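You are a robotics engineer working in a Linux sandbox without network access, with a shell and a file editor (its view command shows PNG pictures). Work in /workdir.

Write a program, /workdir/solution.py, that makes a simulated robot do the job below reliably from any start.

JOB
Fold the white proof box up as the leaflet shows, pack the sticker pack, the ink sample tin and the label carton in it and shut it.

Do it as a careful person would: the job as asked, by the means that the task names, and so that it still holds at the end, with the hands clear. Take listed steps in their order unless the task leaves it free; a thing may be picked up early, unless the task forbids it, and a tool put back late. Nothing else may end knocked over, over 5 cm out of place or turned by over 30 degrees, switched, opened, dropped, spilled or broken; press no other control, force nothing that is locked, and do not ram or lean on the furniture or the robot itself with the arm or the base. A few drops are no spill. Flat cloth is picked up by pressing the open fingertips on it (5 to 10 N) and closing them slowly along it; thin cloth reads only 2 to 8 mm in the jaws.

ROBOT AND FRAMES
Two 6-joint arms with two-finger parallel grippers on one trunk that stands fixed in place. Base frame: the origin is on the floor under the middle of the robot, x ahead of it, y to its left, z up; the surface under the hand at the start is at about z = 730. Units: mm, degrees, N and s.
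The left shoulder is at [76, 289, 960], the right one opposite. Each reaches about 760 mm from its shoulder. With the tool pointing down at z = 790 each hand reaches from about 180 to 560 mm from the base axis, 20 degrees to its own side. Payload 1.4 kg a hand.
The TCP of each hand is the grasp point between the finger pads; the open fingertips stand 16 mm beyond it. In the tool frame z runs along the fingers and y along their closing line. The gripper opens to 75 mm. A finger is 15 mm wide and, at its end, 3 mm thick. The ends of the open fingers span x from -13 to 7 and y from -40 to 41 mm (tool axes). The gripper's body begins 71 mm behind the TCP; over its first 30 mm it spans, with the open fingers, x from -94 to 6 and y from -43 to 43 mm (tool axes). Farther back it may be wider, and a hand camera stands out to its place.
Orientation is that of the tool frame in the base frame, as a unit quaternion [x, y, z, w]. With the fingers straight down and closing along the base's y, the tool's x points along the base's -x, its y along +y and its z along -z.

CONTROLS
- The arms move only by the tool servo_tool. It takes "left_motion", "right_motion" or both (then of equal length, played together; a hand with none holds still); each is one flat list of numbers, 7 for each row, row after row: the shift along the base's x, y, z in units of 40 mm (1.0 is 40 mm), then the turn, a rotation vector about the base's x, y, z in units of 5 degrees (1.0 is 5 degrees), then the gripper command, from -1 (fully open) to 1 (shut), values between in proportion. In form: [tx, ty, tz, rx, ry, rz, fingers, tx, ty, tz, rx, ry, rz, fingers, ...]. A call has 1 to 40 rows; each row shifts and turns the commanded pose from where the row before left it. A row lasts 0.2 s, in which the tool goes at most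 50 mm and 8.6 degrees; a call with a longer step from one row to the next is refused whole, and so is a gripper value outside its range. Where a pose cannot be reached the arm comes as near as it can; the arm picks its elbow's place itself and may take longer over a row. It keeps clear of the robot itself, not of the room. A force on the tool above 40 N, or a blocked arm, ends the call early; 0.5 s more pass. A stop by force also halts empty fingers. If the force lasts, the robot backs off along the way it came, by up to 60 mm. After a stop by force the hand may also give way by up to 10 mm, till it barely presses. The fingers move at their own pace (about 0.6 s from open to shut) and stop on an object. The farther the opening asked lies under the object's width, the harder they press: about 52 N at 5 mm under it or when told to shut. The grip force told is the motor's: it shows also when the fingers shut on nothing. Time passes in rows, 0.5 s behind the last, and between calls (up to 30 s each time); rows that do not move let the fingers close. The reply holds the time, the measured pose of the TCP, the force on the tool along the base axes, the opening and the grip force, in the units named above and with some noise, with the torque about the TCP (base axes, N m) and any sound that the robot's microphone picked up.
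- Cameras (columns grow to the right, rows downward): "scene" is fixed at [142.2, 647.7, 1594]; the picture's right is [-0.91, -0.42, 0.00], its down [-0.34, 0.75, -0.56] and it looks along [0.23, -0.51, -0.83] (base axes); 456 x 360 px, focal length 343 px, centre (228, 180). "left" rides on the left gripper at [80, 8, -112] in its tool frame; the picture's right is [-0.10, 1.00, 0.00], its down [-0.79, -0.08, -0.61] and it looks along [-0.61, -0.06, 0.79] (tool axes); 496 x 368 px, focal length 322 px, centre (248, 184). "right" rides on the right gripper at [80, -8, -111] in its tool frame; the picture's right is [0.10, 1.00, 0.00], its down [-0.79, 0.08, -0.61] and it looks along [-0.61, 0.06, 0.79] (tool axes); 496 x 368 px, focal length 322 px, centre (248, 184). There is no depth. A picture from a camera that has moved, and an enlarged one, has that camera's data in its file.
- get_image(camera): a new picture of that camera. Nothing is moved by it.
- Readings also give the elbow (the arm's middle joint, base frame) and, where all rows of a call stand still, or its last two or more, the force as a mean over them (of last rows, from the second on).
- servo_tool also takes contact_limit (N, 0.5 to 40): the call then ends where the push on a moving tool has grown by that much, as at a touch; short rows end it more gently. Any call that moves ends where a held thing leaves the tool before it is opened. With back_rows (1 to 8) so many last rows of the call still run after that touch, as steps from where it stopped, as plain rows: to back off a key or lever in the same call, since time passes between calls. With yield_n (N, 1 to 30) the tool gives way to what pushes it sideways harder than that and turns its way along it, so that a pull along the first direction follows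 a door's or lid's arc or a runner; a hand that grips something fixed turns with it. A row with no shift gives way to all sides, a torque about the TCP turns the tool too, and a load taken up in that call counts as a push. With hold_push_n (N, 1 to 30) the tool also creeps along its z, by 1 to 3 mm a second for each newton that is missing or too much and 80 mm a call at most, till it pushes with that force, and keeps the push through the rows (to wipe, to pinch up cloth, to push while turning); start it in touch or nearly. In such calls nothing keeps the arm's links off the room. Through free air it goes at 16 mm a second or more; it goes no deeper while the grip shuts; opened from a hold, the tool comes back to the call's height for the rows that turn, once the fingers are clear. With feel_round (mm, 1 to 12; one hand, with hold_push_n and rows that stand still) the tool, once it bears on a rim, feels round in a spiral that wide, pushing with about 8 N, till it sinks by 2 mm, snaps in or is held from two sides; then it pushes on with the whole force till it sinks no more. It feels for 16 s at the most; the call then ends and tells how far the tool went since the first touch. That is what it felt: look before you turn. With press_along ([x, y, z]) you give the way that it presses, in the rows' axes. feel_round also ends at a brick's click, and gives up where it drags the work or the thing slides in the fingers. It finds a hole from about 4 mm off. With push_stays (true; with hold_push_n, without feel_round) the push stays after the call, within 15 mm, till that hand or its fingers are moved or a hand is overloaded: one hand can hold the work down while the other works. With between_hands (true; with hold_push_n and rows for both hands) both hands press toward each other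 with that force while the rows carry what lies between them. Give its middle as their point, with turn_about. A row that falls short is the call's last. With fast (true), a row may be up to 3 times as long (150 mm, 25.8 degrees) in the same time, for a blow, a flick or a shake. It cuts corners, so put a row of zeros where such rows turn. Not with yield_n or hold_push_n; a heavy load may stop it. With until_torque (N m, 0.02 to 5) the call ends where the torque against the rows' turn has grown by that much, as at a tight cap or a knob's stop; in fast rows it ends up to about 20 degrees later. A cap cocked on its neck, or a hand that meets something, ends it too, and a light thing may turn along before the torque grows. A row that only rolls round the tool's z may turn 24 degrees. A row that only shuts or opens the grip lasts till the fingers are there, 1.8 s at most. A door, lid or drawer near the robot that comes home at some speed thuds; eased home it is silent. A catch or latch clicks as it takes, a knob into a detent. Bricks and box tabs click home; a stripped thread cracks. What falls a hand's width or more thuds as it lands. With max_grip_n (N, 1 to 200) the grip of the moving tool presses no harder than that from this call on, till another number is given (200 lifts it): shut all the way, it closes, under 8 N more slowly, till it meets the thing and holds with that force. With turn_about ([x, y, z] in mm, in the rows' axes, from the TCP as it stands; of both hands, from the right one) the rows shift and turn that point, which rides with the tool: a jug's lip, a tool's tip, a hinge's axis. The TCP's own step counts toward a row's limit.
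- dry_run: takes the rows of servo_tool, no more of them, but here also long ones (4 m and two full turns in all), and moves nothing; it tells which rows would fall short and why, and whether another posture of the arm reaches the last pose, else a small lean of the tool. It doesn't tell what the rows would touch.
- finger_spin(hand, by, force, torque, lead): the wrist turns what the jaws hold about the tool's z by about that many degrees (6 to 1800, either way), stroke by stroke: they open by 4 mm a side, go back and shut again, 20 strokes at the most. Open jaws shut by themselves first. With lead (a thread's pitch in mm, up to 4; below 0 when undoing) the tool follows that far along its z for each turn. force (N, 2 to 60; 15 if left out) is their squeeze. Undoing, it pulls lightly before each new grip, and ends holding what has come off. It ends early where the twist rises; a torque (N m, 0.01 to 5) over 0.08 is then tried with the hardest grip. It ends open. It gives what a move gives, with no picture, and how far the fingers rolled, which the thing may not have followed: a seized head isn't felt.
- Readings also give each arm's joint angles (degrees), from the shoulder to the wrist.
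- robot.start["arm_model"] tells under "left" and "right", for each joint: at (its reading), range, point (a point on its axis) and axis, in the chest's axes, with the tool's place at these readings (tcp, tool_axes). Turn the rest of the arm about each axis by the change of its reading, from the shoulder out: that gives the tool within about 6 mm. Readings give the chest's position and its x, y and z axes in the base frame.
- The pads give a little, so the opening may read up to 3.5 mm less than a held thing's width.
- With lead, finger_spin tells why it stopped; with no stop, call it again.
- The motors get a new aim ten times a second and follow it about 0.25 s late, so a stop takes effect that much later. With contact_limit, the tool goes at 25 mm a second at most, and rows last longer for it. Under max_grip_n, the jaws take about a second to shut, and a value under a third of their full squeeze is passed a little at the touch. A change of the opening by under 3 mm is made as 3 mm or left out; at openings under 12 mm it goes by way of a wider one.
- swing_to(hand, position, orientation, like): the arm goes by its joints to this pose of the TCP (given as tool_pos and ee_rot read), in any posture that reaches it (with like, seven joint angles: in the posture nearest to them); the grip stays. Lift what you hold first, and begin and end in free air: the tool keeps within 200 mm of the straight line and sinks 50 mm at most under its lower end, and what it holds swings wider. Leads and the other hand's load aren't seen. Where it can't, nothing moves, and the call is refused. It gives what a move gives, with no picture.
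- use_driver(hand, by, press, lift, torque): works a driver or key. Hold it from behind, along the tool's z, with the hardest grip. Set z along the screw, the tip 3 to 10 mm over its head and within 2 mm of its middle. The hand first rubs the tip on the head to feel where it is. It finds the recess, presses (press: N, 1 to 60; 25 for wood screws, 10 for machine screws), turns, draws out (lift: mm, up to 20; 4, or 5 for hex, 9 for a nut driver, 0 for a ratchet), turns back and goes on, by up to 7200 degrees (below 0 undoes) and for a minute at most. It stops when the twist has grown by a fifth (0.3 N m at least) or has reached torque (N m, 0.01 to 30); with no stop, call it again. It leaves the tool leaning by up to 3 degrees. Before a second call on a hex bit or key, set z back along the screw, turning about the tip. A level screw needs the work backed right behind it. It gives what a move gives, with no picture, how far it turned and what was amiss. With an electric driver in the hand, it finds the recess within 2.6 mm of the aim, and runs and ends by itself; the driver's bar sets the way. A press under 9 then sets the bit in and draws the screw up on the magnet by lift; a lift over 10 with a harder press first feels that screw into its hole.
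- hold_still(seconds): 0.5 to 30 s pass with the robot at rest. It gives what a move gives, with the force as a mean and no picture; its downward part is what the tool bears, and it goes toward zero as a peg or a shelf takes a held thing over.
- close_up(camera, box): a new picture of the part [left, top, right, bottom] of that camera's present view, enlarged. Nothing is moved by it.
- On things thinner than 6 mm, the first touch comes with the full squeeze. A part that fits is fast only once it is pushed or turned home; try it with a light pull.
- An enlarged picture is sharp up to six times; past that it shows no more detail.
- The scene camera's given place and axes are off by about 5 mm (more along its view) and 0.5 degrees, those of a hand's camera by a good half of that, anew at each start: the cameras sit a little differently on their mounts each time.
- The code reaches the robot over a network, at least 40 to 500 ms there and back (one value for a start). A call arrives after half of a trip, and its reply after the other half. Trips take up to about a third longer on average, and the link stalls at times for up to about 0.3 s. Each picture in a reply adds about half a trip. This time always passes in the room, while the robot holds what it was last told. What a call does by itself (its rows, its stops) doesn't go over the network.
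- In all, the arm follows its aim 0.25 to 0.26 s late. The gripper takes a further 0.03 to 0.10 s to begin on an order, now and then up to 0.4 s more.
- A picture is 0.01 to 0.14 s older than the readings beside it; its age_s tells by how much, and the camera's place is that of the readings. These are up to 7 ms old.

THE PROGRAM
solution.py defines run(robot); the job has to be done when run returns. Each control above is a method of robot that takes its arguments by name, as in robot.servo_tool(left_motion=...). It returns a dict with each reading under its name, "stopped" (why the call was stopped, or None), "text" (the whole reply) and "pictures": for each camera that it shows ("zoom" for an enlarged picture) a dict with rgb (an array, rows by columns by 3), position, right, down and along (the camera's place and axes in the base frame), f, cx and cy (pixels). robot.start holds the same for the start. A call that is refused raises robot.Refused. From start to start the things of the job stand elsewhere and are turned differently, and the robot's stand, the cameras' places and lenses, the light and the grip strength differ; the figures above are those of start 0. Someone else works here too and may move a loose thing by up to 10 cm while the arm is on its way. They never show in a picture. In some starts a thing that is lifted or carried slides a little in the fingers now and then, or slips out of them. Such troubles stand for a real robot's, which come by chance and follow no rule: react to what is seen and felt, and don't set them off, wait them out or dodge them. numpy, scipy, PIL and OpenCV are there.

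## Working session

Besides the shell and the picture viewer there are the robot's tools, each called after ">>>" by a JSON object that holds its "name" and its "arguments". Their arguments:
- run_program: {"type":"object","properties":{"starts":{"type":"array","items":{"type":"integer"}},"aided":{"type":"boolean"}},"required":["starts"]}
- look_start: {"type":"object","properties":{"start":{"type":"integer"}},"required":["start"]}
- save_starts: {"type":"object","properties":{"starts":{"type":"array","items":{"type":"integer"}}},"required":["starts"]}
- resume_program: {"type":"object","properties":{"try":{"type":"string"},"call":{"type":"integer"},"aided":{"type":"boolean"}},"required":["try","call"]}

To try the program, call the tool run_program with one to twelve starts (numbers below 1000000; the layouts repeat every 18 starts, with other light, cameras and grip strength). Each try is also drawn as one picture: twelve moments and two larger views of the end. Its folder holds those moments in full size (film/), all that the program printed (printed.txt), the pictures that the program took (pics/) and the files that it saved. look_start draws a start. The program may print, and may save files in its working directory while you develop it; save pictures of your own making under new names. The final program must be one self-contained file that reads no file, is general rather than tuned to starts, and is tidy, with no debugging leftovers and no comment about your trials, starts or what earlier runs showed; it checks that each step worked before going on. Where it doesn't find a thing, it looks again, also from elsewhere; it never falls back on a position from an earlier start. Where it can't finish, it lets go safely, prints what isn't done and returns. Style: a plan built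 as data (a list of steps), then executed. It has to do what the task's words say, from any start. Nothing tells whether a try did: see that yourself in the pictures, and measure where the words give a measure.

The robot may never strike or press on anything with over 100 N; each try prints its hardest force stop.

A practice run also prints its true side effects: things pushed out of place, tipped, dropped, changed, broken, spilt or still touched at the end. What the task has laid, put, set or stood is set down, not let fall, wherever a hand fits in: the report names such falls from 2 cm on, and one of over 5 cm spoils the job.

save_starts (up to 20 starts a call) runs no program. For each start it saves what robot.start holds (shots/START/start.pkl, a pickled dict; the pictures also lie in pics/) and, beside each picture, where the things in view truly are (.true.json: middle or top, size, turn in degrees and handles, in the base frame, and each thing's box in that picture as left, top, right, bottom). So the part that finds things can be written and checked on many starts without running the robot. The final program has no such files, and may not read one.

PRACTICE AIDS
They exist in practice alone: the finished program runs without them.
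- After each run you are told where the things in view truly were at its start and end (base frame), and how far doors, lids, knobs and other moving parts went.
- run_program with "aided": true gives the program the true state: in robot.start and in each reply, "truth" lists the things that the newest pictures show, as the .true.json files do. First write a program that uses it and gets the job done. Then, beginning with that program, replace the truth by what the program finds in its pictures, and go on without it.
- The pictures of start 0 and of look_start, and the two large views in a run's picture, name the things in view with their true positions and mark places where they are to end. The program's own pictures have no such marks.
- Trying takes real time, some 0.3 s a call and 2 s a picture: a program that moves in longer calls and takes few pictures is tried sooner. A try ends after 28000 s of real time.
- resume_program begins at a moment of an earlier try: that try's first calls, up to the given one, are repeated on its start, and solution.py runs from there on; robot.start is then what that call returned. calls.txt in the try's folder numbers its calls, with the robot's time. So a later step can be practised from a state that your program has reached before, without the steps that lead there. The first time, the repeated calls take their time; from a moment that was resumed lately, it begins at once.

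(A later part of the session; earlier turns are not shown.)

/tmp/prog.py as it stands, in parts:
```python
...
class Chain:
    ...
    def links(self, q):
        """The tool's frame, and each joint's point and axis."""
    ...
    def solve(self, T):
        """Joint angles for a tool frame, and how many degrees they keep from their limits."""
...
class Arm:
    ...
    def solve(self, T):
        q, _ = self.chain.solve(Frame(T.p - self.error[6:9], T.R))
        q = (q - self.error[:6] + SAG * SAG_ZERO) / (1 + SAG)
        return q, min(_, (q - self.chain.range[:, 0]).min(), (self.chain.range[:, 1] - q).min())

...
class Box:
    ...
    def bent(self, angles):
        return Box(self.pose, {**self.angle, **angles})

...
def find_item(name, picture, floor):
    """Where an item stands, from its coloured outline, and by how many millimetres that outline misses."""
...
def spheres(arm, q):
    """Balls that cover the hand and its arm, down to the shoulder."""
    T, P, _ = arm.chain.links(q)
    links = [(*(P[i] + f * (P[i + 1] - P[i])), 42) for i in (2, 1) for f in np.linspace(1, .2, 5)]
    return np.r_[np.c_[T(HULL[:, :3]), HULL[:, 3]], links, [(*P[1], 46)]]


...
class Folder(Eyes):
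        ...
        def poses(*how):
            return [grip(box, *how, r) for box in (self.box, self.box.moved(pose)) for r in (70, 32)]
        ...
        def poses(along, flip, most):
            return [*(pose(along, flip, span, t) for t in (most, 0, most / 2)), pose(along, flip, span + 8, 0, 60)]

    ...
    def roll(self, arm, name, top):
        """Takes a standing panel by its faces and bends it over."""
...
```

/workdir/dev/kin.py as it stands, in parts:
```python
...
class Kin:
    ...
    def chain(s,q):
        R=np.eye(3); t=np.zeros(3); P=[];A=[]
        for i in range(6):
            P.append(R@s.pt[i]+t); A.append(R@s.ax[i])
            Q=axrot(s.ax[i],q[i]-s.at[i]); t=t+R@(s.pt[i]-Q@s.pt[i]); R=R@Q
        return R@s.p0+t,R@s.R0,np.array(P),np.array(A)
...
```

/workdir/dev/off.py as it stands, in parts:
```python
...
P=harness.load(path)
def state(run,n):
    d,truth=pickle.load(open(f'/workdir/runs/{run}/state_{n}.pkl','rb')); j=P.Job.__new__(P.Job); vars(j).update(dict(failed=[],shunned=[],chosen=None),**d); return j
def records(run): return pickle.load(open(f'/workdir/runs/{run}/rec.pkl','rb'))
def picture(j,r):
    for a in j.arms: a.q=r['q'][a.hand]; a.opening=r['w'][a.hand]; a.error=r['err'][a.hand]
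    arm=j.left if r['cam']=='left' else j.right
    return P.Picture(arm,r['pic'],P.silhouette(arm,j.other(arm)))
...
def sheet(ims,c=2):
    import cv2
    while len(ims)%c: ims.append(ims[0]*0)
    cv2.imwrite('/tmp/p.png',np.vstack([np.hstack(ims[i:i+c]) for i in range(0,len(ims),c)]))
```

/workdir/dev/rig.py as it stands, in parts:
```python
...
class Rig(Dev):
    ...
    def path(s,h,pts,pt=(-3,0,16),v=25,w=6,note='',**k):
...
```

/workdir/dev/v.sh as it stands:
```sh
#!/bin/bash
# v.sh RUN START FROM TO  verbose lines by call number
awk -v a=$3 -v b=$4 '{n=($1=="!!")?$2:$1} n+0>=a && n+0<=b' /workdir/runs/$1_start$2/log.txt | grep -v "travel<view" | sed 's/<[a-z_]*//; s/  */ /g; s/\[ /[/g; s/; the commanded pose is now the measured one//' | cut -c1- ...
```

```bash
cd /workdir && cat > /tmp/a.py <<'EOF'
import sys; sys.path.insert(0,'/workdir/dev')
from off import *
import cv2
j=state('095_start7',891); R=records('095_start7'); print(j.items)
ims=[]
for i,r in enumerate(R):
    if 891<r['n']<915:
        p=picture(j,r); f=P.find_item('sticker pack',p,P.BOARD_FLOOR); print(i,r['n'],f,[(t['middle'],t.get('turn')) for t in r['truth'] if t['name']=='sticker pack'])
        ims.append(np.ascontiguousarray(p.rgb[:,:,::-1]))
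sheet(ims[:2])
EOF
python3 /tmp/a.py; cat src/4a_vision.py
```

```text
{'sticker pack': array([ 380.8, -265.2,  739. ,  -11.7]), 'ink sample tin': array([ 350.3, -353.9,  739. ,   26.9]), 'label carton': array([ 335. , -442.3,  739. ,  160.4])}
# ---------------------------------------------------------------- seeing the box

SLOT = [(31.5, -81.3), (31.5, -76.7), (68, -76.7), (68, -81.3)]
SHEET_CORNER, SHEET_SCALE = vec(-150, -200), 4


def draw_sheet():
    """The flat blank as a raster of panel numbers, 255 where there is no card."""
    sheet = np.full((550 * SHEET_SCALE, 300 * SHEET_SCALE), 255, np.uint8)
    for i, name in enumerate(PANELS):
        cv2.fillPoly(sheet, [np.int32(np.rint((outline(name) - SHEET_CORNER) * SHEET_SCALE))], i)
    return sheet


SHEET = draw_sheet()


def panel_at(points):
    i = np.clip(np.rint((points[..., :2] - SHEET_CORNER) * SHEET_SCALE), 0, np.array(SHEET.shape[::-1]) - 1).astype(int)
    return SHEET[i[..., 1], i[..., 0]]


def edge_samples():
    """Spots along the blank's cut edges and creases: panel, place, way out of the panel, and whether it is a crease."""
    found = []
    loops = [*((i, outline(name)) for i, name in enumerate(PANELS)), (0, np.array(SLOT)), (0, np.array(SLOT)[::-1] * (-1, 1))]
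    for i, corners in loops:
        for a, b in zip(corners, np.roll(corners, -1, 0)):
            n, out = int(np.linalg.norm(b - a) / 5), unit(b - a)[::-1] * (1, -1)
            for spot in a + (b - a) * (np.arange(n)[:, None] + .5) / max(n, 1):
                beside = panel_at(spot + out)
                crease = i > 0 and beside == PANELS.index(HINGES[PANELS[i]][0])
                if crease or beside in (255, i):
                    found.append((i, *spot, MID, *out, 0, crease))
    found = np.array(found)
    return found[:, 0].astype(int), found[:, 1:4], found[:, 4:7], found[:, 7] > 0


EDGE_PANEL, EDGE_SPOT, EDGE_OUT, EDGE_CREASE = edge_samples()


def marks(box, picture):
    """The box's edges that a camera should see: places, tangents (dark on their left), panels, and whether the dark side is known."""
    frames, eye = [box.panel(name) for name in PANELS], picture.camera.p
    R, origin = np.array([F.R for F in frames]), np.array([F.p for F in frames])
    spot = np.einsum('nij,nj->ni', R[EDGE_PANEL], EDGE_SPOT) + origin[EDGE_PANEL]
    out, up = np.einsum('nij,nj->ni', R[EDGE_PANEL], EDGE_OUT), R[EDGE_PANEL, :, 2]
    ray = eye - spot
    far = np.linalg.norm(ray, axis=1)
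    facing, ahead = (ray * up).sum(1) / far, (ray * out).sum(1) / far
    face = np.where(facing > 0, 1, -1)[:, None] * up
    cut = ~EDGE_CREASE & (2 * MID * ahead * picture.f / far > .7)
    folded = vec(0, *box.angle.values())[EDGE_PANEL] > 35
    near = np.where(EDGE_CREASE, folded & (np.abs(facing) > .15), cut | (np.abs(facing) > .1))
    beyond = cut & (2 * MID * ahead * picture.f / far > 1.6) & (spot[:, 2] > TABLE + 6)
    inward = np.where(EDGE_CREASE & (facing > 0), MID, 0)[:, None] * out
    P = np.r_[(spot + MID * face - inward)[near], (spot - MID * face)[beyond]]
    dark = np.r_[np.where(cut[:, None], -face, out)[near], face[beyond]]
    T = np.cross(up, out)
    T = np.r_[T[near], T[beyond]]
    T *= np.sign((np.cross(P - eye, T) * dark).sum(1))[:, None]
    panel = np.r_[EDGE_PANEL[near], EDGE_PANEL[beyond]]
    signed = np.r_[(cut | (~EDGE_CREASE & (face[:, 2] > .85)))[near], beyond[beyond]]

    local, lens = np.einsum('pji,pnj->pni', R, P - origin[:, None]), np.einsum('pji,pj->pi', R, eye - origin)[:, None]
    index, hidden = np.arange(len(PANELS))[:, None], False
    for level in (0, 2 * MID):
        t = (level - local[..., 2]) / (lens[..., 2] - local[..., 2] + 1e-9)
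        hit = panel_at(local + t[..., None] * (lens - local)) == index
        hidden |= (hit & (t > .004) & (t < 1) & (index != panel)).any(0)
    return P[~hidden], T[~hidden], panel[~hidden], signed[~hidden]


def sample(image, at):
    return cv2.remap(image, at[..., 0].astype(np.float32), at[..., 1].astype(np.float32), cv2.INTER_LINEAR)


def tidy(mask, *steps):
    """Closes gaps (size above zero) and removes specks (below zero), in that order of steps."""
    mask = np.uint8(mask)
    for size in steps:
        mask = cv2.morphologyEx(mask, cv2.MORPH_CLOSE if size > 0 else cv2.MORPH_OPEN, np.ones((abs(size),) * 2))
    return mask


class Picture:
    """A hand camera's picture, its edges, and where the camera was; what is dark and within these balls is the robot."""

    def __init__(self, arm, picture, balls):
        self.arm, self.q, self.camera = arm, arm.q.copy(), arm.camera(arm.q)
        self.rgb, self.f, self.centre = picture['rgb'], picture['f'], vec(picture['cx'], picture['cy']) - .5
        grey = cv2.GaussianBlur(np.float32(self.rgb.min(2)), (0, 0), 1.5)
        rays = np.dstack([*(np.mgrid[:grey.shape[0]:4, :grey.shape[1]:4][::-1] - self.centre[:, None, None]), np.full(grey[::4, ::4].shape, self.f)])
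        centres = self.camera.inv()(balls[:, :3])
        ahead = rays @ centres.T / np.linalg.norm(rays, axis=2, keepdims=True)
        within = ((ahead > 0) & ((centres ** 2).sum(1) - ahead ** 2 < balls[:, 3] ** 2)).any(2)
        robot = tidy(grey < .4 * np.percentile(grey, 90), -5) & cv2.resize(np.uint8(within), grey.shape[::-1])
        self.clear = np.pad(1 - cv2.dilate(robot, np.ones((9, 9)))[2:-2, 2:-2], 2)

    @lru_cache(maxsize=4)
    def slope(self):
        shade = np.log(cv2.GaussianBlur(np.float32(self.rgb.min(2)), (0, 0), .8) + 10)
        return np.dstack([cv2.Sobel(shade, cv2.CV_32F, *d) * self.clear / 8 for d in ((1, 0), (0, 1))])

    def pixels(self, points):
        d = (points - self.camera.p) @ self.camera.R
        return self.centre + self.f * d[..., :2] / np.maximum(d[..., 2:], 1e-3)

    def normals(self, P, T):
        n = np.cross(P - self.camera.p, T) @ self.camera.R[:, :2]
        return n / np.linalg.norm(n, axis=-1, keepdims=True)

    def shows(self, points):
        return sample(self.clear, np.clip(self.pixels(points), -9, 999)[None])[0] > 0

    @lru_cache(maxsize=4)
    def spread(self, reach):
        """For 16 directions, and 8 of either sign: by how many percent edges within so many pixels are commoner than by chance."""
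        (gx, gy), size = np.moveaxis(self.slope(), 2, 0), (reach | 1,) * 2
        maps = np.zeros((24, *gx.shape), np.int8)
        for k in range(24):
            c, s = np.float32((cos(22.5 * k), sin(22.5 * k)))
            across = -gx * c - gy * s
            strong = np.clip(((across if k < 16 else np.abs(across)) - np.abs(gx * s - gy * c) - .006) / .025, 0, 1)
            wide = cv2.blur(cv2.dilate(strong, np.ones(size)), size)
            maps[k] = np.rint(100 * (wide - cv2.blur(wide, (8 * reach + 15,) * 2) - .15) * self.clear)
        return maps

    def evidence(self, P, T, signed, reach):
        """How much better than by chance edges run within so many pixels of these marks."""
        at = np.clip(np.rint(self.pixels(P)), 0, np.array(self.clear.shape[::-1]) - 1).astype(int)
        n = self.normals(P, T)
        k = np.rint(np.arctan2(n[..., 1], n[..., 0]) * 8 / np.pi).astype(int) % 16
        return self.spread(reach)[np.where(signed, k, 16 + k % 8), at[..., 1], at[..., 0]].sum(-1, dtype=float) / 100

    def match(self, P, T, signed, reach):
        """For each mark: the image normal, how many pixels along it the edge lies, and how plain that edge is."""
        n, steps = self.normals(P, T), np.arange(-reach - .5, reach + .6, .5)
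        g = sample(self.slope(), self.pixels(P)[:, None] + steps[:, None] * n[:, None])
        across, along = -(g * n[:, None]).sum(2), g[..., 0] * n[:, 1:] - g[..., 1] * n[:, :1]
        rise = np.where(signed[:, None], across, np.abs(across)) - .7 * np.abs(along)
        peak = (rise[:, 1:-1] >= rise[:, :-2]) & (rise[:, 1:-1] >= rise[:, 2:])
        k = 1 + (peak * np.minimum(rise, .03 + .1 * rise)[:, 1:-1] * (1 - .5 * (steps[1:-1] / reach) ** 2)).argmax(1)
        before, top, after = (rise[np.arange(len(k)), k + d] for d in (-1, 0, 1))
        offset = steps[k] + .25 * np.clip((after - before) / np.maximum(2 * top - before - after, 1e-6), -1, 1)
        return n, offset, np.clip((top - .006) / .02, 0, 1) * peak.any(1)


def search_pose(box, pictures, span, swing, step, but=(), keep=1):
    """The best poses of the box within a span of millimetres and a swing of degrees."""
    grid = np.arange(-span, span + .1, step)
    shifts = np.array([(x, y, 0) for x in grid for y in grid])
    loose = CARRIES[:, [name in but for name in HINGES]].any(1)
    rated = []
    for yaw in np.arange(-swing, swing + .1, step / 2.5):
        trial, score = box.moved(box.pose + (0, 0, yaw)), 0
        for picture in pictures:
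            P, T, panel, signed = marks(trial, picture)
            use = np.flatnonzero(~loose[panel])[::1 + int(step > 3) + int(step > 6)]
            reach = int(round(1.5 * step * picture.f / np.linalg.norm(picture.camera.p - box.frame().p)))
            score = score + picture.evidence(P[use] + shifts[:, None], T[use], signed[use], min(reach, 15))
        rated += [(score[i], trial.pose + shifts[i]) for i in np.argsort(-score)[:keep]]
    best = []
    for _, pose in sorted(rated, key=lambda r: -r[0]):
        if len(best) < keep and all(np.linalg.norm((pose - other) * (1, 1, 2.5)) > 3 * step for other in best):
            best.append(pose)
    return best


def search_angles(box, pictures, names):
    """The angles of one crease, or of two in a row, that the pictures bear out best; what is seen along the first does not count."""
    C = box.crease(names[0])

    def score(angles, reach):
        total, trial = 0, box.bent(dict(zip(names, angles)))
        for picture in pictures:
            P, T, _, signed = marks(trial, picture)
            rays = P - picture.camera.p
            off = np.abs(rays @ unit(np.cross(C(MID * Z) - picture.camera.p, C.R[:, 1]))) > .016 * np.linalg.norm(rays, axis=1)
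            total += picture.evidence(P[off], T[off], signed[off], reach)
        return total
    grid = list(product(range(-6, 126, 3)))
    if len(names) > 1:
        rough = sorted(product(range(0, 91, 9), range(-4, 124, 6)), key=lambda angles: -score(angles, 11))[:4]
        grid = {(a + i, b + k - i) for a, b in rough for i, k in product((-6, -3, 0, 3, 6), (-4, -2, 0, 2, 4))}
    return dict(zip(names, max(grid, key=lambda angles: score(angles, 3))))


class Fit:
    """The box's pose and angles and the cameras' places, refined until the model's edges lie on the pictures'."""

    def __init__(self, box, pictures, pose=(8, 8, 3), angles=0, camera=(1.2, .25), reaches=(5, 4, 3, 2, 2)):
        self.box, self.pictures = box.moved(box.pose), pictures
        cameras, size = [picture.camera for picture in pictures], 3 + len(HINGES)
        prior = np.r_[pose, np.broadcast_to(angles, len(HINGES)), np.tile(np.repeat(camera, 3), len(pictures))].clip(1e-3) ** -2.
        x = np.zeros(len(prior))
        for reach in reaches:
            self.rows = [self.equations(picture, reach) for picture in pictures]
            J = np.concatenate([np.c_[Jb, np.kron(np.eye(len(pictures))[i], Jc)] for i, (Jb, Jc, *_) in enumerate(self.rows)])
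            offset, plain, self.panel = (np.concatenate([row[k] for row in self.rows]) for k in (2, 3, 4))
            step = np.zeros_like(x)
            for _ in range(4):
                weight = .5 * plain / (1 + ((offset - J @ step) / (.3 * reach)) ** 2) ** 2
                H = J.T @ (J * weight[:, None]) + np.diag(prior)
                step = np.linalg.solve(H, J.T @ (weight * offset) - prior * x)
            x += step
            self.box = box.moved(box.pose + x[:3]).bent({name: box.angle[name] + a for name, a in zip(HINGES, x[3:size])})
            for picture, C, d in zip(pictures, cameras, x[size:].reshape(-1, 6)):
                picture.camera = C * Frame(d[:3], from_rotvec(d[3:]))
        self.matched = plain * (np.abs(offset - J @ step) < 1.2)
        self.information, self.doubt = H[-6:, -6:], np.sqrt(np.diag(np.linalg.inv(H)))
        self.cameras = [picture.camera for picture in pictures]
        for picture, C in zip(pictures, cameras):
            picture.camera = C

    def equations(self, picture, reach):
        """How each mark's pixel moves with the box and with the camera, where its edge is seen, how plainly, and its panel."""
        P, T, panel, signed = marks(self.box, picture)
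        seen = picture.shows(P)
        if not seen.any():
            return np.zeros((0, 3 + len(HINGES))), np.zeros((0, 6)), np.zeros(0), np.zeros(0), np.zeros(0, int)
        P, T, panel, signed = P[seen], T[seen], panel[seen], signed[seen]
        n, offset, plain = picture.match(P, T, signed, reach)
        d = (P - picture.camera.p) @ picture.camera.R
        local = picture.f * np.c_[n, -(n * d[:, :2]).sum(1) / d[:, 2]] / d[:, 2:]
        g = local @ picture.camera.R.T
        creases = [self.box.crease(name) for name in HINGES]
        turns = np.array([(np.cross(-C.R[:, 1], P - C(MID * Z)) * g).sum(1) for C in creases]).T * CARRIES[panel]
        yaw = (np.cross(Z, P - self.box.frame().p) * g).sum(1)
        return np.c_[g[:, :2], np.radians(np.c_[yaw, turns])], -np.c_[local, np.radians(np.cross(d, local))], offset, plain, panel

    def share(self, name=None):
        """The share of the marks in view that lie on edges: of the whole box, or of what a crease carries."""
        own = np.ones(len(self.panel), bool) if name is None else CARRIES[self.panel, list(HINGES).index(name)]
        return self.matched[own].sum() / (own.sum() + 5)


def sight(box, picture, span, swing, step):
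    """Looks for the flat blank with a camera whose place is only roughly known; None if it is not there."""
    fits = [Fit(box.moved(pose), [picture], pose=(0, 0, 0), camera=(15, 3), reaches=(12, 9, 7, 5, 4, 3, 2, 2))
            for pose in search_pose(box, [picture], span, swing, step, keep=6)]
    best = max(fits, key=lambda fit: fit.matched.sum() * fit.share())
    return best if best.share() > .6 and best.matched.sum() > 50 else None


ERROR_SIZES = vec(.5, .7, .7, 4, 4, 4, 15, 8, 8, 3, 3, 2, .3, .3, .3)


def calibrate(arms, pose, sightings):
    """Sets the arms' errors so that all sightings agree on one pose of the blank, and returns that pose."""
    slack = np.diag(np.repeat((.35, .08), 3) ** 2)
    weights = [np.linalg.cholesky(np.linalg.inv(np.linalg.inv(fit.information) + slack)).T for fit in sightings]
    seen = [fit.box.frame().inv() * fit.cameras[0] for fit in sightings]

    def misfit(x):
        errors, blank, out = x[3:].reshape(len(arms), -1), planar(*x[:3]), []
        for fit, W, C in zip(sightings, weights, seen):
            picture = fit.pictures[0]
            D = (blank * C).inv() * picture.arm.camera(picture.q, errors[arms.index(picture.arm)])
            r = W @ np.r_[D.p, np.degrees((D.R - D.R.T)[[2, 0, 1], [1, 2, 0]] / 2)]
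            out.append(r / (1 + r @ r / 16) ** .25)
        return np.r_[np.concatenate(out), (errors / ERROR_SIZES).ravel()]
    x = least_squares(misfit, np.r_[pose, np.concatenate([arm.error for arm in arms])], x_scale=np.r_[9, 9, 2, np.tile(ERROR_SIZES, len(arms))], max_nfev=12).x
    for arm, error in zip(arms, x[3:].reshape(len(arms), -1)):
        arm.error = error
    return x[:3]Traceback (most recent call last):
  File "/tmp/a.py", line 8, in <module>
    p=picture(j,r); f=P.find_item('sticker pack',p,P.BOARD_FLOOR); print(i,r['n'],f,[(t['middle'],t.get('turn')) for t in r['truth'] if t['name']=='sticker pack'])
                                                                                      ~^^^^^^^^^^
KeyError: 'middle'
```

View /tmp/p.png

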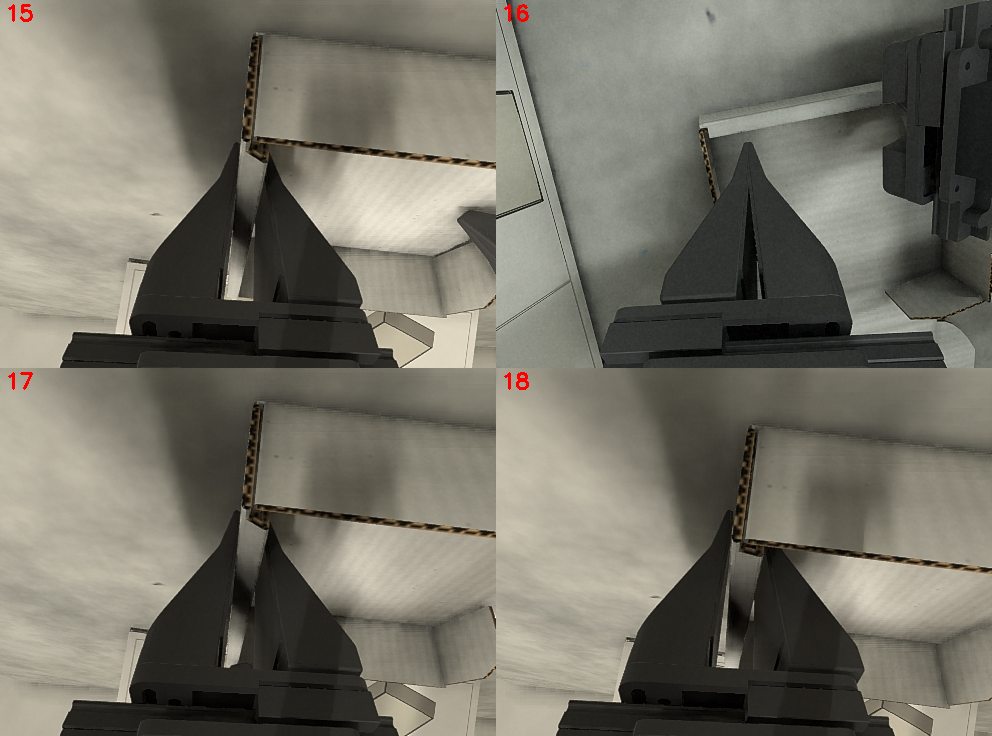

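```bash
cd /workdir && sed -i "s/(t\['middle'\],t.get('turn'))/{k:v for k,v in t.items() if k not in('name','box')}/" /tmp/a.py && python3 /tmp/a.py
```

```text
{'sticker pack': array([ 380.8, -265.2,  739. ,  -11.7]), 'ink sample tin': array([ 350.3, -353.9,  739. ,   26.9]), 'label carton': array([ 335. , -442.3,  739. ,  160.4])}
104 895 (array([ 376.7, -270.6,  739. ,  168.1]), np.float64(2.2205954186522843)) [{'centre': [390.0, -270.0, 749.0], 'size': [80.0, 50.0, 20.0], 'yaw': 167.0, 'tilt': 0, 'foot_top_z': [739.0, 759.0]}]
105 901 (array([ 389.3, -267.1,  739. ,   -9.9]), np.float64(3.3133760955622997)) [{'centre': [390.0, -270.0, 749.0], 'size': [80.0, 50.0, 20.0], 'yaw': 167.0, 'tilt': 0, 'foot_top_z': [739.0, 759.0]}]
106 905 (array([ 375.9, -271.2,  739. ,  -10.5]), np.float64(2.047762262962878)) [{'centre': [390.0, -270.0, 749.0], 'size': [80.0, 50.0, 20.0], 'yaw': 167.0, 'tilt': 0, 'foot_top_z': [739.0, 759.0]}]
107 911 (array([ 387.6, -267.9,  739. ,  167.2]), np.float64(3.3795331819461096)) [{'centre': [390.0, -270.0, 749.0], 'size': [80.0, 50.0, 20.0], 'yaw': 167.0, 'tilt': 0, 'foot_top_z': [739.0, 759.0]}]
```

View /tmp/p.png

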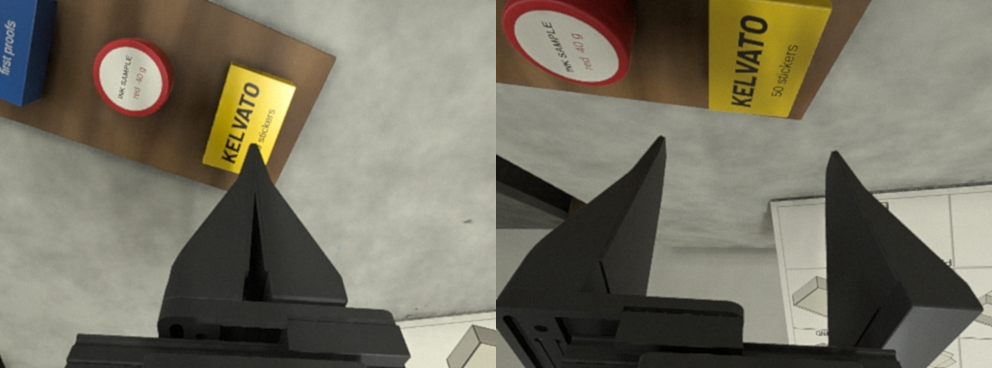

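```bash
cd /workdir && cat > /tmp/a.py <<'EOF'
import sys; sys.path.insert(0,'/workdir/dev')
from off import *
import glob
f=sorted(glob.glob('/workdir/runs/095_start1/state_*')); print(f)
j=state('095_start1',656); j.box=P.Box((388,210,-14.2)).bent({'left side':49,'right side':86})
r=P.Job.roll.reach(j,j.left,'left side',140); T=r.poses(-20,1,140)[0]; q,m=j.left.solve(T); print(q,m)
F,Pp,A=j.left.chain.links(q); print(F.p,Pp)
S=P.spheres(j.left,q); print(P.gap(S,np.c_[j.leaflet,0*j.leaflet[:,0]]),j.leaflet.min(0),j.leaflet.max(0))
print(F([(80,0,-112),(106,0,-120),(-94,0,-90)]))
EOF
python3 /tmp/a.py; W=200 dev/v.sh 095 1 544 551; grep -h "leant" runs/0[89]*/log.txt | cut -c1-120 | sed 's/[0-9]* //' | sort | uniq -c | sort -rn | head -20
```

```text
['/workdir/runs/095_start1/state_118.pkl', '/workdir/runs/095_start1/state_303.pkl', '/workdir/runs/095_start1/state_558.pkl', '/workdir/runs/095_start1/state_656.pkl', '/workdir/runs/095_start1/state_730.pkl', '/workdir/runs/095_start1/state_752.pkl', '/workdir/runs/095_start1/state_769.pkl']
[ 6.8 64.1 80.7 80.5 97.8 82.4] 3.5220578253262147
[325.5 247.6 741.7] [[  60.   300.   919.1]
 [  79.9  297.6  960. ]
 [ 315.7  269.5 1075.2]
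 [ 504.6  247.1  909.7]
 [ 480.1  250.   829.6]
 [ 428.4  261.   833. ]]
61.07853747059886 [ 556.4 -144.5  730. ] [713.9 309.2 992. ]
[[377.7 147.  819.8]
 [375.3 120.5 825.3]
 [415.5 317.5 804.4]]
 546 travel l [-106.2 19.9 55.3] miss [-0.5 -0.2 0.7] w 68.9 F [-0. 1. 1.] dq [0. -0.5 0.3 -0. 0. -0. ]
 547 roll l [-87.4 21.5 14.7] miss [6.6 1.5 3.5] w 5.5 F [-2. 0. 2.] dq [-0.2 -0.6 0.1 -1.2 -0.3 0. ]
 !! 548 roll the left forearm leant on something, up to 8 N
 548 roll l [-80.4 20.4 9.8] miss [3.4 0.3 1.9] w 2.2 F [-6. -1. 9.] dq [-0.3 -1. 0.5 -0.7 -0.4 -0.1]
 !! 549 wait the left forearm leant on something, up to 9 N
 !! 550 roll the left forearm leant on something, up to 10 N
 550 roll l [-95. 20.7 62.3] miss [-1.4 0.6 0.9] w 30.1 F [-3. -1. -1.] dq [-0. -0.4 0.2 0.3 0.3 -0. ]
      1  !! 947 roll_ear<turn_ears the right forearm leant on something, up to 44 N hardest press of base, trunk or arm so far:
      1  !! 946 wait<roll_ear the right forearm leant on something, up to 17 N
      1  !! 945 roll_ear<turn_ears left hand out of reach, approached as far as the arm can: row 5 (row 5: the arm would meet t
      1  !! 765 roll_ear<turn_ears the right forearm leant on something, up to 20 N
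      1  !! 763 roll_ear<turn_ears the right forearm leant on something, up to 10 N
      1  !! 642 roll<fold_up the left forearm leant on something, up to 15 N
      1  !! 641 wait<roll the left forearm leant on something, up to 15 N
      1  !! 640 roll<fold_up the left forearm leant on something, up to 14 N
      1  !! 550 roll<fold_up the left forearm leant on something, up to 10 N
      1  !! 549 wait<roll the left forearm leant on something, up to 9 N
      1  !! 548 roll<fold_up the left forearm leant on something, up to 8 N
      1  !! 443 let_go<turn_ears the right forearm leant on something, up to 6 N
      1  !! 441 roll_ear<turn_ears the right forearm leant on something, up to 22 N
      1  !! 439 roll_ear<turn_ears the right forearm leant on something, up to 10 N
      1  !! 1252 swing_lid<raise_lid the right forearm leant on something, up to 4 N
      1  !! 1250 wait<swing_lid the right forearm leant on something, up to 4 N
      1  !! 1249 swing_lid<raise_lid the right forearm leant on something, up to 5 N
      1  !! 1232 lift_lid<raise_lid the right forearm leant on something, up to 8 N
      1  !! 1230 wait<lift_lid the right forearm leant on something, up to 8 N
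      1  !! 1229 lift_lid<raise_lid the right forearm leant on something, up to 11 N
```

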